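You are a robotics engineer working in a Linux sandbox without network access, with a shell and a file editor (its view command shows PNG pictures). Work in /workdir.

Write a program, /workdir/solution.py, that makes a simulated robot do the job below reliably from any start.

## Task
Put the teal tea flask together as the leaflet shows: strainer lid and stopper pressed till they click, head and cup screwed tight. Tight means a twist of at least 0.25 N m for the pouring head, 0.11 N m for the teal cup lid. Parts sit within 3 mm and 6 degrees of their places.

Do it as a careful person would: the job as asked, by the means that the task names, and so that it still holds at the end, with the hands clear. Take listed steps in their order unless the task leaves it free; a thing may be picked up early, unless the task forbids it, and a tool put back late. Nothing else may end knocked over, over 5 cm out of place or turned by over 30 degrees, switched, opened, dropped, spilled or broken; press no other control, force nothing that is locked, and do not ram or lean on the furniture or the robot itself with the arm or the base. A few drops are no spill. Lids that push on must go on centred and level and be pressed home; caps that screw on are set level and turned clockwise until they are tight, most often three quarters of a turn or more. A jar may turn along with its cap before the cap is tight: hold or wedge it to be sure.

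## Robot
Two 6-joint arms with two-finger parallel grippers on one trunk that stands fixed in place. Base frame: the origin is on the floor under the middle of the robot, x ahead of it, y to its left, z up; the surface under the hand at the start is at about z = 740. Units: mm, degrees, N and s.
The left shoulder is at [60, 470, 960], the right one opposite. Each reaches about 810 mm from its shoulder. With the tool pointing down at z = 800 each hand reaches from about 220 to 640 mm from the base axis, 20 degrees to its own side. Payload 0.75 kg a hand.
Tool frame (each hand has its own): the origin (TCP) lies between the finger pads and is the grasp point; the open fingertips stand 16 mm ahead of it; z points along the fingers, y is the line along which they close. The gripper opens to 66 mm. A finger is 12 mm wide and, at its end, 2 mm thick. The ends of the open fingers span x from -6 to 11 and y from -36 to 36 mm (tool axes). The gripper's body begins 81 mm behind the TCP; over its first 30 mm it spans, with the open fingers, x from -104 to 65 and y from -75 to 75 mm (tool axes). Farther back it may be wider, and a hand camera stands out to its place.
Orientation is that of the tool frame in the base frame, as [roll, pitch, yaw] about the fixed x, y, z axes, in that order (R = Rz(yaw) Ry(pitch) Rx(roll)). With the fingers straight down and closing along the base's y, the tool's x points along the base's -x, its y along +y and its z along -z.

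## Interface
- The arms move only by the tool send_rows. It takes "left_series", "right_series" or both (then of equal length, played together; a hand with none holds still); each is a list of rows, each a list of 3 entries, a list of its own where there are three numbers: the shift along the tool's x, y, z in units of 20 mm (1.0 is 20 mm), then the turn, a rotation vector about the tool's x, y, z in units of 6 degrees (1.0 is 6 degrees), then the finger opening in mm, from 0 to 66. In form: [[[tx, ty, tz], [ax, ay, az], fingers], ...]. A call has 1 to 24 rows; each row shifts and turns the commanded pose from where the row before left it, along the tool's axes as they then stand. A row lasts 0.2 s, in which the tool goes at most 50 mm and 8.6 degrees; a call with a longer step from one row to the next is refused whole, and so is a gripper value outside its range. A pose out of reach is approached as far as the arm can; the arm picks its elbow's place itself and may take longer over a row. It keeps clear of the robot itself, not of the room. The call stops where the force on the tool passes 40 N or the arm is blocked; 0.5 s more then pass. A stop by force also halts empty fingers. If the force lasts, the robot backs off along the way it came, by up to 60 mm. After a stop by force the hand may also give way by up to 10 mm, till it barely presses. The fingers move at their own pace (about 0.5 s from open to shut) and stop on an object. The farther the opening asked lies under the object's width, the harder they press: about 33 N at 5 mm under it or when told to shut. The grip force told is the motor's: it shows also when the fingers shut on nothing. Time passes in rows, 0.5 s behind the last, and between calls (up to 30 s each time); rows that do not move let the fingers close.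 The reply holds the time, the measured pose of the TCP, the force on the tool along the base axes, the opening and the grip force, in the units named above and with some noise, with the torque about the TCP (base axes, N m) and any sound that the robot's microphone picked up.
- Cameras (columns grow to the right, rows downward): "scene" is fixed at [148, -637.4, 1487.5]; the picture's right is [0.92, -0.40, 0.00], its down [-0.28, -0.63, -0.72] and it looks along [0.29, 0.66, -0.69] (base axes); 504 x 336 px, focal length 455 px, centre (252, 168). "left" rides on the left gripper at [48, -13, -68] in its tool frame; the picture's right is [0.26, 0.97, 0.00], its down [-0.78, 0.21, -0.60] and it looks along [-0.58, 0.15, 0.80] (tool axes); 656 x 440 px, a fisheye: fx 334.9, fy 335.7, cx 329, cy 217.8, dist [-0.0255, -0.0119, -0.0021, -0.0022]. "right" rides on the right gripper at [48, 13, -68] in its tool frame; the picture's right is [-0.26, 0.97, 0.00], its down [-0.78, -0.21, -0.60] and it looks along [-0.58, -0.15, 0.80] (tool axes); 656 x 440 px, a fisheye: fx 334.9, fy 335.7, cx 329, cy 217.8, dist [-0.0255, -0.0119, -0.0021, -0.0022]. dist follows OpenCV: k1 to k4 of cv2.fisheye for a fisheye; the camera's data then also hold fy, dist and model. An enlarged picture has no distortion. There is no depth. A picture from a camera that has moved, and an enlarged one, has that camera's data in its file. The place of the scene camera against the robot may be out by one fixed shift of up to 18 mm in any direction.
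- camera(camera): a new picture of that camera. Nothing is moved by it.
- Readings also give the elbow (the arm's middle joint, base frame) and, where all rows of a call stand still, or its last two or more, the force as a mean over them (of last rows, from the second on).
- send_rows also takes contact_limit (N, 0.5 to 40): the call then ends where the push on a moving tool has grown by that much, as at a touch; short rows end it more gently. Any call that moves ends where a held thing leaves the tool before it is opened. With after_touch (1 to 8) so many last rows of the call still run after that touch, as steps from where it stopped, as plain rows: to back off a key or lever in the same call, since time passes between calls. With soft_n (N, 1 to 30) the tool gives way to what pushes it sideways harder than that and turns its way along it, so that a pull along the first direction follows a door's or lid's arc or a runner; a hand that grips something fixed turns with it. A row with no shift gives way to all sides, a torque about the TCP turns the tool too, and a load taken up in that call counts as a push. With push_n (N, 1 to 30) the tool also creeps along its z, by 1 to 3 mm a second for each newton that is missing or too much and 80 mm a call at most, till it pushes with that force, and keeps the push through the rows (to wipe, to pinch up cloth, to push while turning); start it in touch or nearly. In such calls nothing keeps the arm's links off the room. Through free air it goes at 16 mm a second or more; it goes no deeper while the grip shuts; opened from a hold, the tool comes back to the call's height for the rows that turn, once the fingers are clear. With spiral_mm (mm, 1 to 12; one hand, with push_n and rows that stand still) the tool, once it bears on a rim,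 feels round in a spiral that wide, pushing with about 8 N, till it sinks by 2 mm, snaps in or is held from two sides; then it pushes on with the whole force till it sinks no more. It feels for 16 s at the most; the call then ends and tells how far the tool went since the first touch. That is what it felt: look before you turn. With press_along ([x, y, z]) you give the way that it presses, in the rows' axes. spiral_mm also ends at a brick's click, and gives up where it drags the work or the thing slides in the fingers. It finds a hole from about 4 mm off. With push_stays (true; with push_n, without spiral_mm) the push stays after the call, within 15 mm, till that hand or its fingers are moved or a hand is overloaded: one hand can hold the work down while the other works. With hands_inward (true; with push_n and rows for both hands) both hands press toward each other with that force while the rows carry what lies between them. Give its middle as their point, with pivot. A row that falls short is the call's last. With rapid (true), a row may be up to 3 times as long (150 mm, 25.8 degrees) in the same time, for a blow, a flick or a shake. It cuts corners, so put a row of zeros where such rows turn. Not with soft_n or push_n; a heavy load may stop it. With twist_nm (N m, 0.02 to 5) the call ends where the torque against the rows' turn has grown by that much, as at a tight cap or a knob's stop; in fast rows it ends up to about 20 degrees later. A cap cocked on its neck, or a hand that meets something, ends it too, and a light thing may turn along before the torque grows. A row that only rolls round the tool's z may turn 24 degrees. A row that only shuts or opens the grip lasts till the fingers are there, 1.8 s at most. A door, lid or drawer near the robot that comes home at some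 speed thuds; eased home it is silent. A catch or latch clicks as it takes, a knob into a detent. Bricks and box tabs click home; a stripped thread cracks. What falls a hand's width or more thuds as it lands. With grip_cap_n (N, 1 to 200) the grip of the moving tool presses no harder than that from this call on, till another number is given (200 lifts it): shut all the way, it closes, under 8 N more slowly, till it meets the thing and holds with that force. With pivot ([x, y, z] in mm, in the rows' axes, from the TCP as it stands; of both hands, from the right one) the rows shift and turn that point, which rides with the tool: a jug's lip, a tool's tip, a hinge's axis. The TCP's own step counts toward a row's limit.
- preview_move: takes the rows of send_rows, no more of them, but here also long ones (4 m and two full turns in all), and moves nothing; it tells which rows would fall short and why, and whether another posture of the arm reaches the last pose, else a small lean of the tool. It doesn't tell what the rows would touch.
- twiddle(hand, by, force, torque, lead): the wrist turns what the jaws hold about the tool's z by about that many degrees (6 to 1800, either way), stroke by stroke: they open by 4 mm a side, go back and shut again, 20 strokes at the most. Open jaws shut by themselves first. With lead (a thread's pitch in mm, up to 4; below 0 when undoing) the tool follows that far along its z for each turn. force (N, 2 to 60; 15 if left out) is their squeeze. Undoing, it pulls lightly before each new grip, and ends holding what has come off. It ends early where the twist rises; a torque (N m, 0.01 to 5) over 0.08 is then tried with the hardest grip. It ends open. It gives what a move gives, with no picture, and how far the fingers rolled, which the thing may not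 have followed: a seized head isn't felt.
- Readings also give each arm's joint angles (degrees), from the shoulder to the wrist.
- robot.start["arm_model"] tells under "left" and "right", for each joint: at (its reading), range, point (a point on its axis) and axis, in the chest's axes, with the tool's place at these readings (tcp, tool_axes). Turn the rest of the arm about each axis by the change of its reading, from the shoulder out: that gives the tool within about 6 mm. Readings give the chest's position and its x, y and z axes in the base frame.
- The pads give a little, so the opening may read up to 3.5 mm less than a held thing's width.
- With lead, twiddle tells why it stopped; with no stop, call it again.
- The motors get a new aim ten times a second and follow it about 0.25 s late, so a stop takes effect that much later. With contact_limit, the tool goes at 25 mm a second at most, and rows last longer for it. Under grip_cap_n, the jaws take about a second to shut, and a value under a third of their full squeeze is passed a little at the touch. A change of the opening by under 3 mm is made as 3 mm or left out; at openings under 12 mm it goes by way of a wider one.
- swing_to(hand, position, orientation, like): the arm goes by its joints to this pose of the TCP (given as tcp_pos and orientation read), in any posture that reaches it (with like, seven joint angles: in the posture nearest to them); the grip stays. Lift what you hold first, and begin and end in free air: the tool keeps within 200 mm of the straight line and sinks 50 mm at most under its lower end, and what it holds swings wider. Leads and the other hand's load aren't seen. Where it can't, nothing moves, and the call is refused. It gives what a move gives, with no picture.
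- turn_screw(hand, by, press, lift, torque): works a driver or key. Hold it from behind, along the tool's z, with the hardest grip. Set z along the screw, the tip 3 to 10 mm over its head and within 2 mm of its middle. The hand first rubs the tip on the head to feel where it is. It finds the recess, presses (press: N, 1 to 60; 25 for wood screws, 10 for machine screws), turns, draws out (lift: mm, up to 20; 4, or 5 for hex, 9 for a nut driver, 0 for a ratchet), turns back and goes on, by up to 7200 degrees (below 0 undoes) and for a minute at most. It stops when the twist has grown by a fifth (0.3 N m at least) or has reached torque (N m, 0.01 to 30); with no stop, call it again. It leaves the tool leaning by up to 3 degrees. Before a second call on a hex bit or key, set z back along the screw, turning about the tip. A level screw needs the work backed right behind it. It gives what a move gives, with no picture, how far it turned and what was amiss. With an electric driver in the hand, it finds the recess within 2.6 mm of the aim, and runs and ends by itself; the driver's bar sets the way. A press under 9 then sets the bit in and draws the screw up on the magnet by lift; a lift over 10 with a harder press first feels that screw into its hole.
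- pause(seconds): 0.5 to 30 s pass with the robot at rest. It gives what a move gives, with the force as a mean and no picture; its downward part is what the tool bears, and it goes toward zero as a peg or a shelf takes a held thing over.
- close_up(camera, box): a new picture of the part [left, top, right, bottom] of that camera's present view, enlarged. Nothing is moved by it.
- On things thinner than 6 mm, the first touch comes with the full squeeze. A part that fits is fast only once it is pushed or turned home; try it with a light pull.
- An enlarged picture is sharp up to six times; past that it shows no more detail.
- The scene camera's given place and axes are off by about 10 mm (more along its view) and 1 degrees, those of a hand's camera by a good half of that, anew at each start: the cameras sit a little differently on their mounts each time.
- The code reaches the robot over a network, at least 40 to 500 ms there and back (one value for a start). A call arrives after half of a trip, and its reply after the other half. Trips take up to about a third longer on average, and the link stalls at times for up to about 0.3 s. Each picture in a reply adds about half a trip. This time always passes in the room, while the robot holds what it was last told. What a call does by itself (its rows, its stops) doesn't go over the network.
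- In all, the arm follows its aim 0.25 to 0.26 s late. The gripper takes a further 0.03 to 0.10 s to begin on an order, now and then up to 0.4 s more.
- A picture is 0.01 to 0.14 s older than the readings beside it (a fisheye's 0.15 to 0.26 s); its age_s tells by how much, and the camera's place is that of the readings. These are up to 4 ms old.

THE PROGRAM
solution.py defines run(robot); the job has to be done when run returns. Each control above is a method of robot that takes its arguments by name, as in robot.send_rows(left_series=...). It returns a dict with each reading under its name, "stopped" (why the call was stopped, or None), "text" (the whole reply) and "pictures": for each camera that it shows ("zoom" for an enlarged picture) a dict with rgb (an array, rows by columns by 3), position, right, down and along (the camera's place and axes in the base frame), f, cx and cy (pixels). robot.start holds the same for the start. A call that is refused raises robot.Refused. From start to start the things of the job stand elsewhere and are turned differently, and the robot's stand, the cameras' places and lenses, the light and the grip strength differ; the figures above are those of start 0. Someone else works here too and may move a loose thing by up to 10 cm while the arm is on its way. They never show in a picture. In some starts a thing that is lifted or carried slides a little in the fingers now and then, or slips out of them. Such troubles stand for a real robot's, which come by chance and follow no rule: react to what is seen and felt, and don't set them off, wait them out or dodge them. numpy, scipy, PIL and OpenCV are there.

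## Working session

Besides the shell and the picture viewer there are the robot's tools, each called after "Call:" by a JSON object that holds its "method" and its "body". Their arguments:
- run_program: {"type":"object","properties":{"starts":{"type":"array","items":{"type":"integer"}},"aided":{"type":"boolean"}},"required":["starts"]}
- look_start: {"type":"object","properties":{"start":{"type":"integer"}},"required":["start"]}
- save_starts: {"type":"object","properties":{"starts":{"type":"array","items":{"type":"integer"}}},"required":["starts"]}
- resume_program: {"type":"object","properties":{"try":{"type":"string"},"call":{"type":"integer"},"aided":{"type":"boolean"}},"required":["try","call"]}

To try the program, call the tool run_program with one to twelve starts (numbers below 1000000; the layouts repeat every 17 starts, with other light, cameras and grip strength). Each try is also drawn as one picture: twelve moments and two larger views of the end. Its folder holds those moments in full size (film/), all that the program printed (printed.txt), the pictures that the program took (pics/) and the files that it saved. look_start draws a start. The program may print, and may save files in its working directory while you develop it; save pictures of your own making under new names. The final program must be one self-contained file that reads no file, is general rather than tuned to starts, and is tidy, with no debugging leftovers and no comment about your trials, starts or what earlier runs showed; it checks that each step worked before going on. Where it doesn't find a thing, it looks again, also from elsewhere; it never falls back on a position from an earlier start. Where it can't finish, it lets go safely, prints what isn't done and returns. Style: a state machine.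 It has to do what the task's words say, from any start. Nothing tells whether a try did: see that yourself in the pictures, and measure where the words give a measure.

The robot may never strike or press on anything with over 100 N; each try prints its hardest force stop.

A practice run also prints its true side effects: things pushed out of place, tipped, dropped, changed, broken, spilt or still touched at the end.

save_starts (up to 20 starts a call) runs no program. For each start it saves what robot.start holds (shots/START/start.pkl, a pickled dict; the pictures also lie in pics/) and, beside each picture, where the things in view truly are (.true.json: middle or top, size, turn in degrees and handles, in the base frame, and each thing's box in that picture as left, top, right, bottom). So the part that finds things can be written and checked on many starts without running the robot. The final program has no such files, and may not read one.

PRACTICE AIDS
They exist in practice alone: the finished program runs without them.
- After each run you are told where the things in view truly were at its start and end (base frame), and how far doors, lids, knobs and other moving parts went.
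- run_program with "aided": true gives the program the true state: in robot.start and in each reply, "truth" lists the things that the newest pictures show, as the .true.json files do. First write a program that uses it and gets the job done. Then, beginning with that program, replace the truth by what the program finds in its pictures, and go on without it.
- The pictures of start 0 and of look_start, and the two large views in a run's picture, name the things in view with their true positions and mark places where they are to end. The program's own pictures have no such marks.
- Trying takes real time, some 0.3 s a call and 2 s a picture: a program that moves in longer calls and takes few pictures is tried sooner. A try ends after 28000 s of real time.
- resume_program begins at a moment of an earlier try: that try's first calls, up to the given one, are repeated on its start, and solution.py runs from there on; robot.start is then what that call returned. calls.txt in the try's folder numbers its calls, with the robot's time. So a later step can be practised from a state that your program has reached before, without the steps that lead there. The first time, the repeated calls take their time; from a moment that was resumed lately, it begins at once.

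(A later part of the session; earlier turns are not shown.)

```bash
cd /workdir; cat src/f_job.py
```

```text
# ----------------------------------------------------------------------- job

# Poses of the left hand from which the table is searched: x, y, z, yaw and pitch.
LOOKOUTS = [(400, 420, 1060, -90, -12), (400, 170, 1050, -110, 0), (350, 210, 1050, 70, 0), (290, 200, 1050, -15, -12),
            (490, 340, 1040, 0, -10), (450, 130, 1040, -160, 0), (330, 20, 1020, -60, 0)]
ROLL_AXIS = np.array([0.7, 0, TIPS[2]])
TRIES = 7       # troubles at one step of the job before it is given up
ERRANDS = 16    # how often parts may be moved about on the table in all


class Job:
    """The state machine: each state is a method that returns the next one, or raises Trouble."""

    def __init__(self, robot):
        self.robot = robot
        self.arms = [Arm(robot, side) for side in SIGN]
        self.marks, self.pairs = {}, []
        self.station, self.rest, self.loop = None, [], None
        self.step, self.troubles, self.errands, self.fastened = 0, 0, 0, False
        self.doubtful = set()   # parts that may have fallen over
        self.arm, self.pitch = self.arms[0], 0
        self.errand = None      # a part that is being moved on the table
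        self.held = None        # the part in the fingers, in the tool frame
        self.top = None         # the part that has been laid on the flask

    # what is known

    @property
    def name(self):
        return self.errand or ORDER[self.step]

    @property
    def part(self):
        return PARTS[self.name]

    @property
    def other(self):
        return self.arms[1 - self.arms.index(self.arm)]

    def flask(self):
        return Solid(stack(self.step), self.marks[FLASK].solid.foot)

    def layout(self):
        solids = {name: mark.solid for name, mark in self.marks.items()}
        return Layout(self.arms, self.step, solids, self.rest, self.loop)

    def others(self):
        """What stands on the table beside the part that is being worked on."""
        loose = [self.marks[name].solid for name in self.layout().loose() if name != self.name]
        return loose + [self.flask()] * (self.name != FLASK)

    def note(self, name, view, solid, untouched=True):
        """Takes a sighting of a part at rest into the calibration, and gives the part's pose after that."""
        sighting = Sighting(view, solid)
        placed = sighting.placed(self.rest)
        if not untouched or np.linalg.norm(placed.foot - self.marks[name].solid.foot) > 11:
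            self.marks[name] = Mark(placed)
        self.pairs.append((sighting, self.marks[name]))
        calibrate(self.arms, self.pairs, (8, 3, 3))
        log("   note", name, "score %.2f" % solid.score, sighting.terms(self.marks[name])[0], solid.foot, tilt(solid.axis))  #D
        return sighting.seen.carried(*view.arm.pose(view.q))

    def measure(self, arm, solid, span, slack, screens=(), axes=()):
        """Looks closely at a solid that should be within span of this place, and may have one of the other axes."""
        view = arm.look([solid], span + 4 + 8 * bool(axes), screens)
        found = locate(view, solid, span, slack)
        rough = [search(view, at_rest(Solid(solid.shape, solid.middle - axis * solid.shape.height / 2, axis), self.rest), span)
                 for axis in axes]
        for other in (locate(view, guess, 3, 6) for guess in sorted(rough, key=lambda guess: -guess.score)[:6]):
            log("      other %.2f vs %.2f" % (other.score, found.score), other.axis, found.axis)  #D
            if other.score > found.score + 0.02:
                found = other
        shot(view, [found], "%.2f" % found.score)  #D
        keep(self, view, found)  #D
        if found.score < (0.45 if isinstance(solid.shape, Stack) else 0.6):
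            raise Trouble("a part isn't where it was last seen")
        return view, found

    def measure_held(self, screens=()):
        """Finds the part in the fingers, also if it has slid or swung there."""
        expected = self.held.carried(*self.arm.pose())
        view = self.arm.look([expected], 14, screens)
        found = locate(view, expected, 6, 4)
        if found.score < 0.8:
            pinch = view.p + view.R @ (TIPS - [0, 0, 3])
            swings = [view.R @ spin(1, angle) @ view.R.T for angle in range(-24, 25, 8)]
            found = max(found, *(locate(view, expected.carried(pinch - swing @ pinch + slide * view.R[:, 2], swing), 8, 6)
                                 for swing in swings for slide in (0, 8)), key=lambda solid: solid.score)
        shot(view, [found], "held %.2f" % found.score)  #D
        keep(self, view, found)  #D
        log("   held %.2f" % found.score, found.within(view.p, view.R).foot, found.within(view.p, view.R).axis, self.arm.width, "moved", found.foot - expected.foot)  #D
        if found.score < 0.6:
            raise Trouble(f"the {self.name} isn't to be seen in the fingers")
        self.held = found.within(view.p, view.R)

    def check_flask(self):
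        """Makes sure that the flask still stands under the held part."""
        view = self.arm.look([self.flask()], 8, [self.held.carried(*self.arm.pose())])
        found = fit(view, self.flask(), 0.5)
        shot(view, [found], "check %.2f" % found.score)  #D
        log("   check %.2f" % found.score, found.at(self.part.entry) - self.station - self.part.entry * UP, len(visible_contour(view, self.flask())[0]))  #D
        if found.score < 0.4:
            raise Caught("the flask isn't where it was last seen")

    def check_free(self):
        """Makes sure that the flask hasn't swung the part in the fingers."""
        free = self.held
        self.measure_held([self.flask()])
        log("   swung", np.degrees(np.linalg.norm(free.axis - self.held.axis)))  #D
        if np.linalg.norm(free.axis - self.held.axis) > np.radians(8):
            raise Caught(f"the {self.name} has caught on the rim")
        if self.name == SEAL:   # it springs back
            self.held = free

    # getting about

    def over(self, arm, p, R, height):
        place = arm.over(p, R, height)
        if place is None:
            raise Trouble(f"the {arm.side} arm can't rise there")
        return place

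    def rise(self, arm, height):
        p, R = arm.pose()
        if p[2] < height - 5:
            arm.glide(self.over(arm, p, R, height), R, step=25)

    def park(self, arm):
        q = arm.joints_for(np.array([290, 430 * SIGN[arm.side], 1030.0]), leaning(0, 0))
        if np.abs(q - arm.q).max() > 5:
            self.rise(arm, 985)
            arm.swing(q)

    def travel(self, p, R):
        """Takes the working hand and its load to a pose, over the top of everything."""
        arm = self.arm
        tallest = max(60 if self.held and self.name == FLASK else stack(self.step).height,
                      self.top.at(self.top.shape.height)[2] - TABLE if self.top else 0)
        ends = [self.held.foot, self.held.at(self.held.shape.height)] if self.held else [20 * UP]
        height = TABLE + tallest + 30 + np.linalg.norm(ends, axis=1).max()
        self.rise(arm, height)
        high = self.over(arm, p, R, height)
        arm.swing(arm.joints_for(high, R))
        if np.linalg.norm(high - p) > 3:
            arm.glide(p, R, step=20)
        arm.send([], 2)

    def pose_for(self, foot, dip=0.0):
        """The tool's pose that has the held part upright with its underside here; dip lowers a ring's far side."""
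        R = outward(self.arm, foot, self.pitch)
        for _ in range(2):
            R = turn(np.cross(R @ self.held.axis, unit(UP + dip * R[:, 1] * SIGN[self.arm.side]))) @ R
        return foot - R @ self.held.foot, R

    def pose_over(self, height, beyond=0.0, dip=0.0):
        """That pose for this height over the station, or so far beyond it as seen from the fingers."""
        away = outward(self.arm, self.station, 0)[:, 1] * SIGN[self.arm.side]
        return self.pose_for(self.station + height * UP + beyond * away, dip)

    def bring(self, pose, across, along):
        self.arm.glide(*pose, step=4, rest=3)
        self.arm.settle(*pose, self.held.foot, across, along)

    def squeeze(self, width, force):
        self.arm.set_grip(0, force)
        if not max(width - 4.5, 1.5) < self.arm.width < width + 2:
            raise Trouble(f"the fingers didn't close on the {self.name}")

    def set_down(self):
        """Puts the held part down in a free place, upright if the hand can do that, and looks how it rests."""
        arm, name = self.arm, self.name
        with suppress(Trouble):
            self.measure_held()
        landing = self.layout().landing(name, arm, self.held, self.station)
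        if landing is None:
            raise Trouble(f"there is no room to put the {name} down")
        place, R = landing
        log("   landing", name, place, "tool", R[:, 2], "part", R @ self.held.axis)  #D
        self.travel(self.held.carried(np.zeros(3), R).resting(place, TABLE).foot - R @ self.held.foot + 70 * UP, R)
        with suppress(Trouble):
            self.measure_held()
        if tilt(R @ self.held.axis) < 4:
            R = toward(R @ self.held.axis).T @ R
        solid = self.held.carried(np.zeros(3), R).resting(place, TABLE)
        p = solid.foot - R @ self.held.foot
        if not floats(p[2] + 4, R, arm.width):
            raise Trouble(f"the {name} has swung in the fingers")
        arm.glide(p + 8 * UP, R, rest=3)
        arm.glide(p - (0 if name in RINGS else 3) * UP, R, step=3, rest=3)
        arm.set_grip(opening_for(arm.width))
        self.held = None
        self.doubtful.add(name)
        arm.glide(p - STANDOFF * R[:, 2], R, rest=4)
        expected = Solid(solid.shape, place) if tilt(solid.axis) < 60 else solid
        self.note(name, *self.measure(arm, expected, 14, 3, self.others(), [UP, *fallen_axes(name)]), False)

    def use_nearer_hand(self):
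        self.arm = min(self.arms, key=lambda arm: np.linalg.norm(self.station - SHOULDER[arm.side]))
        self.park(self.other)

    def come_over(self, solid, R, opening, height, point, screens=()):
        """Measures the flask or the part on it, and brings a point of the working hand to this height on that."""
        arm = self.arm
        arm.set_grip(OPEN)
        self.travel(solid.at(solid.shape.height + 18) - R @ point, R)
        p = self.measure(arm, solid, 8, 1.5, screens)[1].at(height) - R @ point
        arm.set_grip(opening)
        arm.glide(p, R, step=8, rest=3)
        arm.settle(p, R, point, 0.7, 1.8)
        return p

    def clear_hands(self):
        """Opens both hands, backs them off the way their fingers point, the upright one first, and parks them."""
        for arm in sorted(self.arms, key=lambda arm: arm.pose()[1][2, 2]):
            p, R = arm.pose()
            if p[2] < 980:
                arm.set_grip(min(arm.width + 16, OPEN))
                arm.glide(self.over(arm, p - (75 if tilt(-R[:, 2]) > 60 else 35) * R[:, 2], R, 0), R)
            self.park(arm)
        self.held = None

    # states

    def prepare(self):
        """Learns how each camera sits on its hand."""
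        for arm in self.arms:
            self.park(arm)
            if self.troubles:
                arm.roll(20 * self.troubles, 20, rest=2)
            pictures = []
            for opening in (30, OPEN):
                arm.set_grip(opening)
                reply = self.robot.close_up(camera=arm.side, box=[160, 90, 500, 330])
                pictures.append((reply["pictures"]["zoom"], arm.width))
            if arm.find_fingertips(pictures) < 0.7:
                raise Trouble(f"the {arm.side} camera doesn't show the fingertips clearly")
        return self.survey

    def survey(self):
        """Finds the flask and the loose parts from several sides, and with them the errors of the arms' readings."""
        shapes = {**{name: SHAPES[name] for name in ORDER[self.step + bool(self.top):]}, FLASK: stack(self.step)}
        detections, earlier, known = {name: [] for name in shapes}, self.pairs, self.marks
        for lookouts in (LOOKOUTS[:4], LOOKOUTS[4:]):
            for arm in self.arms:
                sign = SIGN[arm.side]
                arm.set_grip(OPEN)
                for x, y, z, yaw, pitch in lookouts:
                    yaw += 12 * (self.troubles % 3)
                    arm.swing(arm.joints_for(np.array([x, y * sign, z], float), leaning(yaw * sign, pitch)))
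                    arm.send([], 2)
                    view = arm.overview()
                    keep(self, view, None)  #D
                    for name, views in detections.items():
                        found = detect(view, name, shapes[name])
                        if name in self.doubtful and (name != FLASK or not self.step):
                            found += detect(view, name, shapes[name], fallen_axes(name))
                        for step in (self.step - 1, self.step) if name == FLASK and self.step > 5 else ():
                            found += detect(view, ORDER[step], stack(step + 1), raised=PARTS[ORDER[step]].seat)
                        views.append([Sighting(view, solid) for solid in sorted(found, key=lambda s: -s.score)])
                self.park(arm)
            for reach in (70, 25, 8):
                chosen = agree(detections, self.rest, reach)
                self.marks = {name: Mark(Solid(shapes[name], solid.foot, solid.axis)) for name, (solid, _) in chosen.items()}
                self.pairs = earlier + [(s, self.marks[name]) for name, (_, group) in chosen.items() for s in group]
                calibrate(self.arms, self.pairs, (30, 10, 5, 3, 3))
            log("survey", {k: (len(g), *f.middle[:2].round().tolist(), *([round(tilt(f.axis)), round(heading(f.axis))] if tilt(f.axis) > 1 else [])) for k, (f, g) in chosen.items()})  #D
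            if len(chosen) == len(shapes) and min(len(group) for _, group in chosen.values()) > 1:
                break
        later = {name: known[name] for name in ORDER[self.step + 1:] if name in known and self.step}
        self.marks = {**later, **self.marks}
        missing = [name for name in shapes if name not in self.marks]
        self.doubtful.update(missing)
        if missing and (not self.step or missing != [self.name]):
            raise Trouble("not found: " + ", ".join(missing))
        if not self.step:
            return self.plan
        self.station = self.marks[FLASK].solid.foot
        unsure = self.name not in chosen or (len(chosen[self.name][1]) < 3 and self.troubles % 2)
        return self.inspect if unsure or self.top else self.arrange

    def plan(self):
        """Chooses where the flask is put together."""
        seal, ring = (self.marks[name].solid.foot for name in RINGS)
        self.loop = unit((ring - seal) * [1, 1, 0])
        self.rest = [[*(seal + self.loop * along)[:2], 21, REST_TOP + 6] for along in range(-15, 135, 20)]
        layout = self.layout()
        self.station = max([layout.solids[FLASK].foot] * (FLASK not in layout.fallen()) + STATIONS, key=layout.rate)
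        log("station", self.station, layout.rate(self.station), layout.crowd(self.station), [arm.errors for arm in self.arms])  #D
< truncated lines 291-322 >
... R[:, 2], R)
        axes = [UP, *fallen_axes(name)] if name in self.doubtful and not self.top else ()
        view, solid = self.measure(arm, planned, 14, slack, screens, axes)
        if not self.top:
            solid = self.note(name, view, solid, name not in self.doubtful)
        if name == CARRY_RING:
            self.loop = loop_direction(arm.overview(), solid)
            log("   loop", heading(self.loop), R[:, 1] @ self.loop)  #D
        if (name == CARRY_RING and abs(R[:, 1] @ self.loop) > 0.6) or (axes and solid.axis @ planned.axis < 0.97):
            return self.again(self.arrange)
        if tilt(solid.axis) > 4:
            R = turn(np.cross(planned.axis, solid.axis)) @ R
        p = solid.at(height) - R @ point - (solid.shape.height - height + 12) * R[:, 2]
        arm.glide(p, R, rest=3)
        arm.settle(p, R, TIPS, 1.5, 3)
        solid = self.measure(arm, solid, 4, 1, screens)[1]
        p = solid.at(height) - R @ point
        arm.glide(p, R, step=6, rest=3)
        arm.settle(p, R, TIPS, 1.5, 0.6 if name == SEAL else 1.2)
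        held = solid.within(*arm.pose())
        self.squeeze(width, self.part.grip)
        log("   gripped", arm.width, arm.reply[arm.side + "_grasp_force"], held.foot, held.axis)  #D
        self.held, self.top = held.moved([0, point[1] - held.middle[1], 0]), None
        arm.glide(self.over(arm, p + 70 * UP, R, 0), R)
        return self.put_down if self.errand else self.align

    def put_down(self):
        self.set_down()
        self.errands += 1
        return self.arrange if self.errands < ERRANDS else self.finish

    def align(self):
        """Measures the held part and the flask in one pose, and brings the part over its place."""
        arm, part, flask = self.arm, self.part, self.flask()
        p, R = self.pose_for(flask.at(flask.shape.height + 25))
        self.travel(p + 65 * R[:, 1] * SIGN[arm.side] - (part.tips + 25) * R[:, 2] * [1, 1, 0], R)
        self.measure_held()
        flask = self.note(FLASK, *self.measure(arm, flask, 12, 0.5, [self.held.carried(*arm.pose())]), False)
        self.station = flask.at(part.entry) - part.entry * UP
        arm.glide(*self.pose_over(flask.shape.height + 22))
        if self.name in RINGS:
            return self.hook
        arm.glide(*self.pose_over(part.entry + 13), step=8, rest=3)
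        self.measure_held()
        self.check_flask()
        self.bring(self.pose_over(part.entry + 4), 0.45, 2)
        return self.insert

    def hook(self):
        """Dips a ring's far side behind the neck, draws it against the neck and lays its near side over."""
        arm, rim, dip = self.arm, self.part.entry, RINGS[self.name]
        arm.glide(*self.pose_over(rim + 16, 3, dip), step=6, rest=3)
        self.measure_held()
        self.check_flask()
        self.bring(self.pose_over(rim + 9, 3, dip), 0.7, 2)
        self.bring(self.pose_over(rim - 0.5, 3, dip), 1, 1.2)
        self.check_free()
        self.bring(self.pose_over(rim - 0.5, -1.2, dip), 0.8, 1.5)
        if self.name == CARRY_RING:
            arm.glide(*self.pose_over(rim - 6.5, -1), step=2, rest=3)
            log("   hooked", self.held.carried(*arm.pose()).foot - self.station, arm.pose()[1][:, 1] * SIGN[arm.side])  #D
            shot(arm.look([self.held.carried(*arm.pose())], 14), [self.held.carried(*arm.pose())], "hooked")  #D
            return self.insert
        p, R = self.pose_over(self.part.letgo, -2, 0.12)
        p[2] += max(TABLE + rim + 0.2 - (p + FINGER[:3] @ R.T)[:, 2].min(), 0)     # the inner finger stays over the rim
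        self.bring((p, R), 1.2, 0.7)
        log("   hooked", self.held.carried(*arm.pose()).foot - self.station, arm.pose()[1][:, 1] * SIGN[arm.side], "tip", (arm.pose()[0] + FINGER[:3] @ arm.pose()[1].T)[:, 2].min() - TABLE - rim)  #D
        shot(arm.look([self.held.carried(*arm.pose())], 14), [self.held.carried(*arm.pose())], "hooked")  #D
        return self.release

    def insert(self):
        """Lowers the part in stages, to where it belongs or to where it is well on and goes no farther."""
        arm, part = self.arm, self.part
        first, arm.snapped = max(part.entry - 10, part.letgo), False
        for height in np.linspace(first, part.letgo, int(np.ceil((first - part.letgo) / 22)) + 1):
            before = arm.force  #D
            arm.glide(*self.pose_over(height), step=4, rest=3)
            short = self.held.carried(*arm.pose()).foot - self.station - height * UP
            log("   lowered", height, short, arm.force - before, arm.width)  #D
            if short[2] > 6 and height == first:
                raise Caught(f"the {self.name} doesn't go on")
            if short[2] > 6:
                break
            if height == first and first > part.letgo and self.name not in CAPS:
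                self.check_free()
        self.fastened = arm.snapped and self.name in CLICKS
        return self.release

    def release(self):
        arm, part = self.arm, self.part
        self.top = self.held.carried(*arm.pose())
        arm.set_grip(min(part.width + 16, OPEN))
        self.held = None
        p, R = arm.pose()
        arm.glide(self.over(arm, p + (part.entry - part.letgo + 30) * UP, R, 0), R)
        return self.inspect

    def find_top(self, view, flask):
        """The part as it lies on the flask: in or over its place, or cocked on the neck."""
        part, shape = self.part, SHAPES[self.name]
        view.screens = view.screens + [flask]
        whole = len(visible_contour(view, Solid(shape, flask.at(part.seat)))[0]) + 1

        def merit(solid):
            return solid.score * min(len(visible_contour(view, solid)[0]) / whole + 0.1, 1)

        heights = np.linspace(part.seat, part.entry, int((part.entry - part.seat) / 12) + 3)
        fits = [fit(view, Solid(shape, flask.at(part.seat + rise)), 2, 5) for rise in (-1.5, 0, 1.5, 3, 4.5, 6)]
        fits += [fit(view, Solid(shape, flask.at(height)), 4) for height in heights]
        if max(map(merit, fits)) < 0.75:
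            fits += [locate(view, Solid(shape, flask.at(part.entry)), 8, 4)]
            fits += [fit(view, Solid(shape, flask.at(part.entry - drop) + shift * way, UP + slope * way), 8)
                     for way in CIRCLE for drop, shift, slope in COCKED]
        top = max(fits, key=merit)
        top.score = merit(top)
        return top

    def inspect(self):
        """Measures how the part lies on the flask, and decides what it still needs."""
        if not serves(self.arm, self.station + 160 * UP, 0):
            self.use_nearer_hand()
        arm, part, shape, flask = self.arm, self.part, SHAPES[self.name], self.flask()
        R = outward(arm, self.station, 0)
        self.top = Solid(shape, flask.at(part.entry))
        arm.set_grip(OPEN)
        self.travel(self.over(arm, self.top.at(shape.height + 35) + 45 * R[:, 0], R, 0), R)
        top = Solid(shape, flask.at(part.seat))
        view = arm.look([flask, self.top], 8)
        fingers = view.screens
        for _ in range(2):
            view.screens = fingers + [top]
            flask = locate(view, flask, 6, 0.5)
            view.screens = fingers
            top = self.find_top(view, flask)
        proud = top.foot[2] - flask.foot[2] - part.seat
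        shot(view, [top], "inspect %.2f %.2f" % (flask.score, top.score))  #D
        keep(self, view, top)  #D
        log("   inspect", flask.foot, "%.2f" % flask.score, top.foot - flask.at(part.seat), "tilt", tilt(top.axis), "%.2f" % top.score, self.fastened)  #D
        if flask.score < 0.45 or top.score < 0.62 or proud < -3.5:
            self.top = None
            raise Trouble(f"the {self.name} isn't to be seen on the flask")
        self.top, self.station = top, np.r_[flask.foot[:2], TABLE]
        self.marks[FLASK] = Mark(Solid(flask.shape, self.station))
        level, loose = tilt(top.axis) < 4, self.name in CLICKS or self.name in CAPS
        if level and (proud < 3.2 if self.fastened else proud < 2.3 and not loose):
            return self.advance
        if self.fastened:
            self.fastened = False
            raise Trouble(f"the {self.name} isn't home")
        if level and self.name in CLICKS and proud < 4.2:
            return self.press
        if level and self.name in CAPS and proud < 8.5:
            return self.hold
        round_neck = self.name in RINGS and part.seat + proud + 0.38 * tilt(top.axis) < part.entry + 2
        if round_neck and self.name == SEAL:
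            return self.advance     # the carry ring takes it down
        return self.again(self.comb if round_neck and self.troubles % 3 < 2 else self.take)

    def comb(self):
        """Strokes the carry ring down to its place if it has stuck, with one fingertip on its high side."""
        self.use_nearer_hand()
        arm, part, R = self.arm, self.part, outward(self.arm, self.station, 0)
        if tilt(self.top.axis) > 4:
            R = spin(2, wrap(2 * (heading(self.top.axis) - heading(R[:, 1]))) / 2) @ R
        start = part.entry + 13
        p = self.come_over(self.flask(), R, 45, start, TIPS, [self.top])
        for height in np.linspace(part.entry - 2, part.seat + self.top.shape.height, 3):
            arm.glide(p + (height - start) * UP, R, step=3, rest=3)
            log("   combed", height, arm.pose()[0] - p - (height - start) * UP, arm.force)  #D
            if arm.pose()[0][2] > p[2] + height - start + 6:
                break
        arm.set_grip(OPEN)
        arm.glide(p + 10 * UP, R)
        return self.inspect

    def press(self):
        """Presses on the part with both fingertips, harder and harder, till it clicks."""
        self.use_nearer_hand()
        arm, (opening, face) = self.arm, CLICKS[self.name]
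        R = outward(arm, self.station, 0)
        p = self.come_over(self.top, R, opening, face + 4, TIPS)
        arm.snapped = False
        arm.glide(p - 5.5 * UP, R, step=2)
        touch = arm.aim.copy()
        try:
            for force in (8, 15, 21, 27, 33, 52):
                arm.send([touch + arm.pressing(force, TIPS)], 2)
                log("   press", force, arm.pose()[0] - p, arm.force, arm.snapped)  #D
                if arm.snapped:
                    break
            arm.send([touch], 1)
        except Stopped:
            arm.send([], 2)
        self.fastened = arm.snapped
        arm.glide(p + 25 * UP, R)
        if not self.fastened:
            raise Trouble(f"the {self.name} hasn't clicked")
        arm.set_grip(OPEN)
        return self.inspect

    def hold(self):
        """Grips the flask's body from the side, and brings the other hand round the cap."""
        flask = self.flask()
        holder, R = self.layout().hold()[1:3]
        if holder is None:
            raise Trouble("no hand has room to hold the flask")
        for arm in self.arms:
            self.park(arm)
        p = flask.at(HOLD_HEIGHT) - R @ HOLD_POINT
        holder.set_grip(OPEN)
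        holder.swing(holder.joints_for(p - 90 * R[:, 2] + (150 + 25 * (self.troubles % 4)) * UP, R))
        holder.glide(p - 75 * R[:, 2] + 12 * UP, R, step=15, rest=4)
        flask = self.measure(holder, flask, 10, 1, [self.top])[1]
        log("   holder sees", holder.side, heading(R[:, 2]), flask.foot - self.station, flask.axis, flask.score)  #D
        p = flask.at(HOLD_HEIGHT) - R @ HOLD_POINT
        holder.glide(p - 40 * R[:, 2], R, rest=3)
        holder.settle(p - 40 * R[:, 2], R, TIPS, 2, 3)
        holder.glide(p, R, step=10, rest=3)
        holder.settle(p, R, TIPS, 1.2, 2)
        holder.set_grip(0)
        log("   holding", holder.width, holder.force, holder.q, holder.pose()[0] - p)  #D
        if not 48 < holder.width < 54:
            raise Trouble("the fingers didn't close on the flask's body")
        self.arm = self.arms[1 - self.arms.index(holder)]
        self.come_over(self.top, outward(self.arm, self.station, 0), OPEN, self.part.tips + 2, ROLL_AXIS)
        return self.screw

    def screw(self):
        """Runs the cap down in long strokes with a light grip, and tightens it wherever it resists."""
        arm, (tight, light, firm) = self.arm, CAPS[self.name]
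        for _ in range(6):
            arm.set_grip(OPEN)
            arm.roll(-158 - arm.q[5], 22)
            arm.roll(6, 3, rest=2)
            friction = max(arm.twist, 0.04)
            log("   stroke", arm.pose()[0], "friction", arm.twist)  #D
            self.squeeze(self.part.width, light)
            try:
                arm.roll(275, 12, LEAD, twist_nm=0.08)
                resists = arm.twist > friction + 0.08
            except Stopped:
                resists = True
            log("   turned to", arm.q[5], arm.twist, arm.width, arm.force)  #D
            if resists and self.tighten(friction + tight + SPARE_TWIST, firm):
                self.fastened = True
                self.clear_hands()
                return self.inspect
        raise Trouble(f"the {self.name} doesn't get tight")

    def tighten(self, goal, grip):
        """Turns on in small steps; true once the last three readings show the twist at the goal."""
        arm, start, twists = self.arm, self.arm.q[5], [0, 0, 0]
        arm.set_grip(0, grip)
        while np.mean(twists[-3:]) < goal:
            if arm.q[5] > min(start + 25, 160) or len(twists) > 25:
                return False
            arm.roll(np.clip((goal + 0.1 - twists[-1]) * 6, 0.4, 2.5), 3, rest=2)
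            twists.append(arm.twist)
            log("   tighten", arm.q[5], "twist %.2f" % arm.twist, "goal %.2f" % goal, "holder", arm.reply[self.other.side + "_torque"][2], "grip", arm.reply[arm.side + "_grasp_force"], arm.width)  #D
        return True

    def recover(self):
        """Puts a held part down in a free place, clears the hands and starts the step again with a search."""
        if self.held:
            self.arm.send([], 12)
        if self.held and self.arm.width > 1.5 and self.troubles < TRIES + 2:
            self.set_down()
        self.clear_hands()
        self.errand = None
        if self.troubles >= TRIES or self.step == len(ORDER):
            return self.report
        return self.survey if self.marks else self.prepare

    def finish(self):
        self.clear_hands()
        return self.report

    def report(self):
        left = ORDER[max(self.step, 1):]
        print("Not done: " + ", ".join(left) if left else "The flask is put together.")

    def again(self, state):
        """Counts a trouble, and goes on with this state unless there have been too many."""
        self.troubles += 1
        return state if self.troubles < TRIES else self.recover if self.troubles < TRIES + 4 else self.report

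    def after(self, trouble):
        """The state that follows a trouble."""
        print(f"Trouble: {trouble}")
        log("TROUBLE", trouble)  #D
        self.doubtful.update([self.errand] if self.errand else ORDER[self.step:][:1])
        return self.again(self.align if isinstance(trouble, Caught) and self.troubles % 3 < 2 else self.recover)
```

```bash
cd /workdir; cat src/d_bench.py src/e_plan.py src/y_run.py
```

```text
# ------------------------------------------------------- what stands where

REST_TOP = TABLE + 12
ERROR_SIZES = np.array([1.2, 0.8, 0.8, 3.0, 1.5, 4.0, 0.8, 0.8, 1.5, 0.6, 0.6])


def at_rest(solid, rest):
    """A solid as it rests near this pose: on the table or, if it is a ring, flat on the posts of the rings' rest."""
    axis = solid.axis if 10 < tilt(solid.axis) < 170 else UP * np.sign(solid.axis[2])
    over_rest = not rest or min(np.linalg.norm(solid.middle[:2] - post[:2]) for post in rest) < 19
    level = REST_TOP if solid.shape.height < 7 and axis[2] == 1 and over_rest else TABLE
    return Solid(solid.shape, solid.foot, axis).resting(solid.middle, level)


class Mark:
    """A part that rests untouched in one place."""

    def __init__(self, solid):
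        self.solid = solid


class Sighting:
    """A solid as an arm's camera saw it; it is kept in the tool frame, so it follows the calibration."""

    def __init__(self, view, solid):
        self.arm, self.q, self.score = view.arm, view.q, solid.score
        self.seen, self.enlarged = solid.within(*self.arm.pose(self.q)), "dist" not in view.picture

    def placed(self, rest):
        """The solid where it must be if it is at rest."""
        p, R = self.arm.pose(self.q)
        eye, solid = p + R @ (CAMERA_PLACE[self.arm.side] + self.arm.mount[:3]), self.seen.carried(p, R)
        ray, drop = solid.middle - eye, at_rest(solid, rest).middle[2] - solid.middle[2]
        return at_rest(solid.moved(ray * drop / ray[2]), rest)

    def terms(self, mark):
        """The miss against a mark in units of doubt, and how the arm's errors and the mark's place change it."""
        arm, q, sagging = self.arm, self.q, [1, 2, 4]
        p, R = arm.pose(q)
        solid = self.seen.carried(p, R)
        _, _, points, axes = chain(arm.side, q + arm.offsets(q))
        points = np.vstack([points, points[sagging], p, p])
        axes = np.radians(np.vstack([axes, axes[sagging] * gravity_levers(arm.side, q)[sagging, None], R.T[:2]]))
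        ray = solid.middle - p - R @ CAMERA_PLACE[arm.side]
        along, far = np.outer(unit(ray), unit(ray)), np.linalg.norm(ray)
        depth_doubt, lean_doubt = (0.004, 1) if self.enlarged else (0.15, 6)
        weight = (np.eye(3) - along) / (0.4 + 0.0015 * far) + along / (0.4 + depth_doubt * far)
        upright = np.eye(3)[:2] / np.radians((0.3 + 20 / solid.shape.height) * lean_doubt)
        miss = np.r_[weight @ (solid.middle - mark.solid.at(solid.shape.height / 2)), upright @ solid.axis]
        rates = np.vstack([weight @ np.cross(axes, solid.middle - points).T, upright @ np.cross(axes, solid.axis).T])
        return miss, rates, np.vstack([-weight[:, :2], np.zeros((2, 2))])


def calibrate(arms, pairs, tolerances=(3, 3)):
    """Finds the errors of both arms' readings, and the upright marks' places, from pairs of sighting and mark."""
    pairs = [(sighting, mark) for sighting, mark in pairs if tilt(mark.solid.axis) < 1]
    marks = list(dict.fromkeys(mark for _, mark in pairs))
    prior = np.r_[np.tile(ERROR_SIZES ** -2.0, 2), np.full(2 * len(marks), 1e-6)]
    for tolerance in tolerances:
        normal = np.diag(prior)
        pull = prior * np.concatenate([*(arm.errors for arm in arms), np.zeros(2 * len(marks))])
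        for sighting, mark in pairs:
            miss, by_errors, by_place = sighting.terms(mark)
            rates = np.zeros((5, len(prior)))
            first, spot = 11 * arms.index(sighting.arm), 22 + 2 * marks.index(mark)
            rates[:, first:first + 11], rates[:, spot:spot + 2] = by_errors, by_place
            trust = 1 / (1 + miss @ miss / tolerance ** 2)
            normal += trust * rates.T @ rates
            pull += trust * rates.T @ miss
        step = -np.linalg.solve(normal, pull)
        for arm, change in zip(arms, step[:22].reshape(2, 11)):
            arm.errors += change
        for mark, shift in zip(marks, step[22:].reshape(-1, 2)):
            mark.solid = mark.solid.moved(np.r_[shift, 0])


# For each part a circle on its surface (radius, height), and its colour there against the table's.
PAINT = {"flask body": ((26, 90), (-0.7, 0.17, -0.57)), "grip sleeve": ((28, 50.1), (-0.05, 0.06, 0.1)),
         "orange seal": ((24, 4.5), (0.44, -0.39, -0.37)), "carry ring": ((24.7, 6), (-0.1, 0.22, -0.78)),
         "leaf basket": ((17.5, 60), (-0.15, 0.24, -0.1)), "strainer lid": ((14, 9), (-0.13, 0.23, -0.1)),
         "pouring head": ((17.5, 48.3), (-0.15, 0.26, -0.94)), "red stopper": ((8, 18.5), (1.03, 0.19, -1.1)),
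         "cup lid": ((16, 51), (-1.0, 0.24, -0.25))}
# The tilts at which a part may come to rest when it has fallen.
FALLS = {"flask body": (92, 180), "grip sleeve": (90,), "orange seal": (20, 40), "carry ring": (20, 40),
         "leaf basket": (86, 180), "strainer lid": (140, 180), "pouring head": (97, 180), "red stopper": (90, 180),
         "cup lid": (90, 180)}
LOOP = np.array([[x, y * side, 4] for x, y in ((29, 14), (33, 14), (38, 14), (43, 13.7), (49, 10.7), (53, 5))
                 for side in (-1, 1)])
FIELD = np.array([[x, y, TABLE] for x in range(225, 740, 45) for y in range(-495, 500, 45)])


def colour_miss(colours, name):
    """How far colours, taken against the table's, lie from this part's; up to 3 is usual."""
    usual = PAINT[name][1]
    return np.linalg.norm((colours - usual) / [0.04 + 0.2 * abs(usual[0]), 0.04 + 0.15 * abs(usual[1]), 0.25], axis=-1)


def fallen_axes(name):
    return [spin(2, yaw) @ spin(1, angle) @ UP for angle in FALLS[name] for yaw in range(0, 360, 20 if angle < 180 else 360)]


def detect(view, name, shape, axes=(UP,), raised=0):
    """Solids in a whole picture that have this shape, one of these axes and, so far raised, this part's colour."""
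    paint = np.add(PAINT[name][0], (0, raised))
    near = FIELD[view.inside(view.project(FIELD), -20) & (np.linalg.norm(FIELD - view.eye, axis=1) < 540)]
    table_colour = np.median(view.colours(near[view.shows(near) & (near[:, 0] < 620)]), 0)
    upright, level = tilt(axes[0]) == 0, REST_TOP if name in RINGS else TABLE
    height = paint[1] if upright else shape.radius
    patch = np.array([[x, y, level - TABLE + height] for x in range(-39, 40, 3) for y in range(-39, 40, 3)])
    rough = [search(view, Solid(shape, spot, axis).resting(spot, level), 30, 0.025) for spot in near
             if (colour_miss(view.colours(spot + patch) - table_colour, name) < 2.5).sum() > 10 for axis in axes]

    def likeness(solid):
        miss = np.inf
        for radius, height in [paint] if upright else (shape.outline + np.roll(shape.outline, 1, 0)) / 2:
            points = solid.at(height) + radius * CIRCLE @ solid.frame.T
            points = points[view.shows(points) & ~solid.hides(view.eye, points)]
            if len(points) > 2 and abs(solid.middle[2] - solid.extent(-UP) - level) < 55:
                miss = min(miss, colour_miss(np.median(view.colours(points), 0) - table_colour, name))
        return solid.score * view.shows(solid.contour(view.eye, 3)[0]).mean() * np.exp(-(miss / 4) ** 4)

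    rough = sorted(sorted(rough, key=lambda solid: solid.score)[-60:], key=likeness)[-4:]
    found = [fit(view, search(view, solid, 12, 0.05), 1.5 if upright else 6, 8) for solid in rough]
    for solid in found:
        solid.score = likeness(solid)
    return [solid for solid in found if solid.score > 0.6]


def loop_direction(view, ring):
    """The way in which the carry ring's loop points."""
    lean = toward(ring.axis)
    own = np.median(view.colours(ring.at(6) + 24.7 * CIRCLE @ lean.T), 0)

    def unlikeness(yaw):
        points = ring.foot + LOOP @ (lean @ spin(2, yaw)).T
        miss = np.linalg.norm((view.colours(points) - own) / [0.1, 0.1, 0.4], axis=1)
        return np.where(view.shows(points), miss.clip(0, 3), 1.8).sum()

    return lean @ spin(2, min(range(0, 360, 4), key=unlikeness))[:, 0]


def agree(detections, rest, reach):
    """For each part, the pose on which most views agree within reach, and their sightings of it."""
    groups = []
    for name, views in detections.items():
        solids = {sighting: sighting.placed(rest) for sightings in views for sighting in sightings}
        for solid in solids.values():
            near = [[s for s in sightings if np.linalg.norm((solids[s].middle - solid.middle)[:2]) < reach
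                     and solids[s].axis @ solid.axis > 0.96] for sightings in views]
            group = [sightings[0] for sightings in near if sightings]
            foot, axis = np.median([[solids[s].foot, solids[s].axis] for s in group], 0)
            groups.append((sum((s.score - 0.55) ** 2 for s in group), name, Solid(solid.shape, foot, axis), group))
    chosen = {}
    for support, name, solid, group in sorted(groups, key=lambda g: -g[0]):
        apart = all(np.linalg.norm((solid.middle - other.middle)[:2]) > 35 for other, _ in chosen.values())
        if name not in chosen and support > 0.05 and apart:
            chosen[name] = solid, group
    return chosen


# ------------------------------------------------------------------ planning

# tips: height of the fingertips on the part; width: what they grip there, with so many newtons; wall: how far
# beside its axis they grip. Then three heights of its underside over the table: where it meets the flask,
# where it is let go and where it belongs.
Part = namedtuple("Part", "tips width grip wall entry letgo seat")
FLASK, SEAL, CARRY_RING = "flask body", "orange seal", "carry ring"
PARTS = {FLASK: Part(108, 42.4, 30, 0, 0, 0, 0),
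         "grip sleeve": Part(36, 59, 12, 0, 100, 9, 10),
         SEAL: Part(2.1, 4.4, 12, 24.1, 124.1, 120.2, 100),
         CARRY_RING: Part(1, 55, 20, 0, 124.1, 103, 104),
         "leaf basket": Part(51.5, 41, 14, 0, 124, 72.5, 74),
         "strainer lid": Part(11, 13, 25, 0, 134, 127.5, 127.8),
         "pouring head": Part(31, 49.8, 25, 0, 134, 113.5, 110.3),
         "red stopper": Part(9, 30, 25, 0, 158.5, 151.5, 152),
         "cup lid": Part(34, 58, 15, 0, 158.5, 129, 126.6)}
ORDER = list(PARTS)
# Rings, and the slope at which they are hooked over the neck.
RINGS = {SEAL: 0.3, CARRY_RING: 0.2}
# Parts that click: the opening of the fingers that press them, and the height of the face that they press on.
CLICKS = {"strainer lid": (21, 9), "red stopper": (12, 18.5)}
# Caps: the twist in N m that makes them tight, and the grips with which they are run down and tightened.
CAPS = {"pouring head": (0.25, 12, 30), "cup lid": (0.11, 8, 25)}
LEAD, SPARE_TWIST = 3.0, 0.16

# Ways in which a part may lie cocked on the neck: how much lower, how far aside and how steeply.
COCKED = ((1, 0.5, 0.12), (4.5, 1, 0.27), (6, 2, 0.47), (7.5, 3.3, 0.7))
# Where a fallen part is gripped across: the height on its axis, and its width there.
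WAISTS = {FLASK: (65, 52), "grip sleeve": (25, 59), "leaf basket": (55, 41), "strainer lid": (7.4, 41),
          "pouring head": (31, 49.8), "red stopper": (12.5, 30), "cup lid": (28, 58)}
STANDOFF = 65.0
STATIONS = [np.array([x, y, TABLE]) for x in (280, 305, 330) for y in range(-120, 121, 20)]
SPARE_PLACES = [np.array([x, y, TABLE]) for x in range(280, 490, 40) for y in range(-360, 361, 40)]
GAP = 55.0              # the room that a part needs round its axis where it is put down
STAND_EDGE = 184.0      # a low hand has to stay this far ahead of the robot's middle
HOLD_HEIGHT, HOLD_POINT = 74.0, TIPS - [0, 0, 5]
WRIST = np.array([[x, y, z] for x in (-38, 0, 38) for y in (-38, 0, 38) for z in (-165, -205)])
# R: the tool's axes; point: the point of the tool that comes to this height on the part's axis.
Grip = namedtuple("Grip", "score arm R pitch height point width", defaults=[None] * 4)
NO_GRIP = Grip(-150, None, None)


def stack(step):
    """The flask as it is before this step of the job."""
    return Stack([(SHAPES[name], PARTS[name].seat) for name in ORDER[:max(step, 1)]])


def clearance(points, posts):
    """The least gap between points and upright posts given as rows of x, y, radius and top."""
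    posts = np.reshape(posts, (-1, 4))
    beside = np.linalg.norm(points[:, None, :2] - posts[:, :2], axis=2) - posts[:, 2]
    return np.maximum(beside, points[:, 2:] - posts[:, 3]).min(initial=1e3)


def outward(arm, place, pitch):
    """The tool's axes for working at a place with the wrist unrolled."""
    return leaning(heading(place - SHOULDER[arm.side]), pitch)


def serves(arm, place, pitch):
    """Whether the fingertips reach this place, and some way round it."""
    R = outward(arm, place, pitch)
    return arm.solve(place + 8 * unit(-R[:, 0] * [1, 1, 0]) - R @ TIPS, R) is not None


@lru_cache
def hand(opening):
    """Points of the hand in the tool frame."""
    return np.array([[x, y, z] for x in np.linspace(-104, 65, 6) for y in np.linspace(-75, 75, 5) for z in (-81, -125)]
                    + [[x, y, -58] for x in (30, 66) for y in (-36, 0, 36)]
                    + [point for which in (-1, 1) for piece in (FINGER, FINGER_ROOT, (FINGER + FINGER[1]) / 2)
                       for point in finger_points(piece, which, opening)])


def opening_for(width):
    return min(width + 22, OPEN)


def floats(height, R, opening):
    """Whether the hand stays off the table with the TCP at this height."""
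    points = hand(opening)
    return (height + points @ R[2] > TABLE + np.minimum(0.2 * (TIPS[2] - points[:, 2]), 7) - 0.5).all()


def room_along(arm, path, R, posts, opening=OPEN, farthest=0.0):
    """The hand's least gap on a path: to posts, to the robot's stand, and to where the leaflet may lean."""
    if any(arm.solve(spot, R) is None for spot in path):
        return -1
    points, wrist = (np.vstack([piece @ R.T + spot for spot in path]) for piece in (hand(opening), WRIST))
    out, high = points[:, 0], points[:, 2] - TABLE
    return min(clearance(np.vstack([points, wrist]), posts), np.maximum(out - STAND_EDGE, high - 110).min(),
               (max(600, farthest + 25) + 0.364 * high - out).min())


def ease(arm, p, R, posts, opening, farthest=0.0):
    """How well a hand gets to a pose at the table and away from it; 30 at best."""
    if not floats(p[2], R, opening):
        return -np.inf
    path = [p, p - STANDOFF / 2 * R[:, 2], p - STANDOFF * R[:, 2], p + 70 * UP]
    room = room_along(arm, path, R, posts, opening, farthest)
    if room <= 0 or arm.over(p, R, TABLE + 250) is None:
        return -np.inf
    joints = np.abs([arm.solve(spot, R) for spot in path])
    return (min(room, 22) + min(room, 8) - 0.04 * joints[:, 5].max() - 0.1 * joints[:, 3].max()
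            - 0.6 * max(36 - joints[:, 2].min(), 0) - max(joints[:, 3].max() - 75, 0) - max(10 - joints[:, 4].min(), 0))


def landings(name, held, opening):
    """The pitches at which a held part can be let go, with tolls for the handling that it then still needs."""
    # It is stood up, else laid on its side, else left upside down; the lid drops upright from a steep tilt.
    tilts = ((0, 60, 0), (140, 12, 100)) if name == "strainer lid" else ((0, 16, 0), (90, 16, 50), (180, 8, 100))
    found = []
    for pitch in np.arange(-48, 61, 3.0):
        R = leaning(0, pitch)
        solid = held.carried(np.zeros(3), R)
        if floats(TABLE + solid.extent(-UP) - solid.middle[2], R, opening):
            misses = [(abs(tilt(solid.axis) - angle), slack, toll) for angle, slack, toll in tilts]
            found += [(toll + miss + 0.1 * abs(pitch), pitch) for miss, slack, toll in misses if miss < slack]
    return sorted(found)


def standing_grips(name, arm, pitches):
    """Grips from above in the frame of the part: the lower corners of the fingertips come to their height on it."""
    part = PARTS[name]
    for pitch in pitches:
        sine, cosine = np.sin(np.radians(pitch)), np.cos(np.radians(pitch))
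        point = TIPS + [5 * abs(sine) * sine, part.wall * SIGN[arm.side], 5 * abs(sine) * cosine]
        toll = abs(pitch) * {SEAL: 0.8, CARRY_RING: 0.5}.get(name, 0.25)
        yield Grip(-toll, arm, leaning(0, pitch), pitch, part.tips, point, part.width)


def lying_grips(name, arm):
    """Grips on a fallen part in its own frame: across it, or end to end so as to move it."""
    shape, (waist, width) = SHAPES[name], WAISTS[name]
    grips = [Grip(0, arm, leaning(0, pitch), pitch, waist, HOLD_POINT, width) for pitch in range(-175, 180, 10)]
    grips += [Grip(-10, arm, leaning(0, 90) @ spin(2, roll), 0, shape.height / 2, TIPS + (shape.radius - 13) * UP,
                   shape.height) for roll in (-90, 90) if 40 < shape.height < 61]
    for grip in grips:
        held = Solid(shape, np.zeros(3)).within(grip.height * UP - grip.R @ grip.point, grip.R)
        for toll, _ in landings(name, held, opening_for(grip.width))[:1]:
            yield grip._replace(score=grip.score - 0.8 * toll)


class Layout(namedtuple("Layout", "arms step solids rest loop")):
    """The table before a step of the job: how the flask and the loose parts rest, and the posts of the rings' rest."""

    def moved(self, name, solid):
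        return self._replace(solids={**self.solids, name: solid})

    def loose(self):
        return [name for name in ORDER[max(self.step, 1):] if name in self.solids]

    def fallen(self):
        return [name for name in [FLASK, *self.loose()] if tilt(self.solids[name].axis) > 60]

    def post(self, name):
        solid = self.solids[name]
        radius = np.hypot(solid.shape.radius, solid.shape.height / 2 * np.hypot(*solid.axis[:2]))
        top = TABLE + stack(self.step).height if name == FLASK else solid.middle[2] + solid.extent(UP)
        return [*solid.middle[:2], radius, top]

    def posts(self, *but):
        """What is on the table, but for the named parts; the flask's wide post covers the ring's loop."""
        posts = [self.post(name) for name in [FLASK, *self.loose()] if name not in but]
        if FLASK not in but and self.step > ORDER.index(CARRY_RING):
            posts.append([*self.solids[FLASK].foot[:2], 57, TABLE + 110])
        on_rest = any(self.solids[name].foot[2] > TABLE + 1 for name in RINGS if name in but and name in self.solids)
        return posts if on_rest else posts + self.rest

    def crowd(self, station):
        """The loose parts that leave the flask no room at this station."""
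        return [name for name in self.loose() if clearance(station[None], self.post(name)) < GAP]

    def best(self, name, grips, solid, posts):
        """The best of these grips, each tried at all turns about the part's axis."""
        lean, best = toward(solid.axis) if tilt(solid.axis) > 4 else np.eye(3), NO_GRIP
        farthest = solid.middle[0] + solid.extent(np.array([1.0, 0, 0]))
        for grip in sorted(grips, key=lambda grip: -grip.score):
            for yaw in range(0, 360, 10) if grip.score + 30 > best.score else ():
                R = lean @ spin(2, yaw) @ grip.R
                if R[2, 2] > -0.4 or (name == CARRY_RING and abs(R[:, 1] @ self.loop) > 0.45):
                    continue
                score = grip.score + ease(grip.arm, solid.at(grip.height) - R @ grip.point, R, posts,
                                          opening_for(grip.width), farthest)
                if name == SEAL:    # it is best pinched at its high side
                    score -= 60 * (R[2, 1] * SIGN[grip.arm.side] + np.sin(np.radians(tilt(solid.axis))))
                if score > best.score:
                    best = grip._replace(score=score, R=R)
        return best

    def grip(self, name, station, top=None):
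        """How a part is best taken so that the same grip brings it to the station; it may lie on top of the flask."""
        if name in self.fallen():
            return NO_GRIP
        goal = station + (PARTS[name].tips + (stack(self.step).height + 30 if self.step else 70)) * UP
        grips = [grip for arm in self.arms for grip in standing_grips(name, arm, range(0, 37, 9))
                 if serves(arm, goal, grip.pitch)]
        return self.best(name, grips, top or self.solids[name], self.posts(name, FLASK) if top else self.posts(name))

    def grip_aside(self, name):
        """How a part is best taken so as to put it down somewhere else, upright if that can be done."""
        grips = [grip for arm in self.arms for grip in
                 (lying_grips(name, arm) if name in self.fallen() else standing_grips(name, arm, range(-36, 55, 9)))]
        return self.best(name, grips, self.solids[name], self.posts(name))

    def landing(self, name, arm, held, station):
        """The best place and tool axes for putting a held part down, or None; the flask goes to the station."""
        posts, opening, options = self.posts(name) + self.rest, opening_for(arm.width), {}
        taken = posts + [[*station[:2], 45, TABLE]] * (name != FLASK)
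        for _, pitch in landings(name, held, opening):
            upright = tilt(leaning(0, pitch) @ held.axis) < 60
            for place in SPARE_PLACES + [station] * (name == FLASK and upright):
                gap, out = clearance(place[None], taken), (place - SHOULDER[arm.side]) * [1, 1, 0]
                for yaw in range(0, 360, 30) if gap > GAP + (not upright) * held.shape.height / 2 else ():
                    R = leaning(heading(out) + yaw, pitch)
                    solid = held.carried(np.zeros(3), R).resting(place, TABLE)
                    score = (ease(arm, solid.foot - R @ held.foot, R, posts, opening) + 0.3 * min(gap, 100)
                             - 0.1 * max(np.linalg.norm(out), 420) + 200 * (place is station))
                    if not upright:     # it will be taken again from its top end, and not over the robot's stand
                        score += 0.3 * min(place[0], 400) - 20 * solid.axis @ unit(out)
                    if score > options.get(tuple(place), [-np.inf])[0]:
                        options[tuple(place)] = score, place, R, Solid(held.shape, place) if upright else solid
            if options:
                return max(sorted(options.values(), key=lambda option: option[0])[-8:],
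                           key=lambda option: option[0] + self.moved(name, option[3]).outlook(name, station))[1:3]

    def outlook(self, name, station):
        """How well the job would go on from here, after this part has been put down."""
        if name in self.fallen():
            return self.grip_aside(name).score
        return 0 if name == FLASK else self.rate(station)

    def hold(self):
        """How one hand best holds the flask from the side while the other one turns this step's cap."""
        foot, posts, best = self.solids[FLASK].foot, self.posts(FLASK, ORDER[self.step]), NO_GRIP
        for holder, turner in (self.arms, self.arms[::-1]):
            for swerve in range(-20, 41, 5) if serves(turner, foot + 205 * UP, 0) else ():
                R = leaning(heading(foot - SHOULDER[holder.side]) - swerve * SIGN[holder.side], 85)
                path = [foot + HOLD_HEIGHT * UP - R @ HOLD_POINT - back * R[:, 2] for back in (0, 40, 80)]
                room = room_along(holder, path, R, posts)
                margin = min((hand(OPEN) @ R.T + spot)[:, 0].min() for spot in path) - STAND_EDGE - 13
                score = 14 + min(room, margin, 16) - 0.25 * abs(swerve)
                if min(room, margin) > 2 and score > best.score:
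                    best = Grip(score, holder, R)
        return best

    def rate(self, station):
        """How well the rest of the job would go with the flask at this station, once there is room there."""
        layout, scores = self, []
        if not self.step:
            crowd = self.crowd(station)
            if set(crowd) & set(RINGS) or clearance(station[None], self.rest) < GAP:
                return -1e4
            layout = self._replace(solids={name: solid for name, solid in self.solids.items() if name not in crowd})
            scores = [self.grip_aside(name).score - 15 for name in crowd]
            if station is not self.solids[FLASK].foot:
                scores.append(layout.grip(FLASK, station).score - 5)
        for step in range(max(self.step, 1), len(ORDER)):
            layout = layout.moved(FLASK, Solid(stack(step), station))._replace(step=step)
            if ORDER[step] in layout.solids:    # a part that no grip brings there is put nearer first
                scores.append(max(layout.grip(ORDER[step], station).score, -20))
            if ORDER[step] in CAPS:
                scores.append(layout.hold().score)
        return sum(score - 30 for score in scores) + 2 * min(scores)


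def run(robot):
    robot = _Calls(robot)  #D
    if RESUME: return dev_run(*restore(robot, which_state(robot)))  #D
    job = Job(robot)
    state = job.prepare
    return dev_run(job, state)  #D
    while state:
        try:
            state = state()
        except Trouble as trouble:
            state = job.after(trouble)
```

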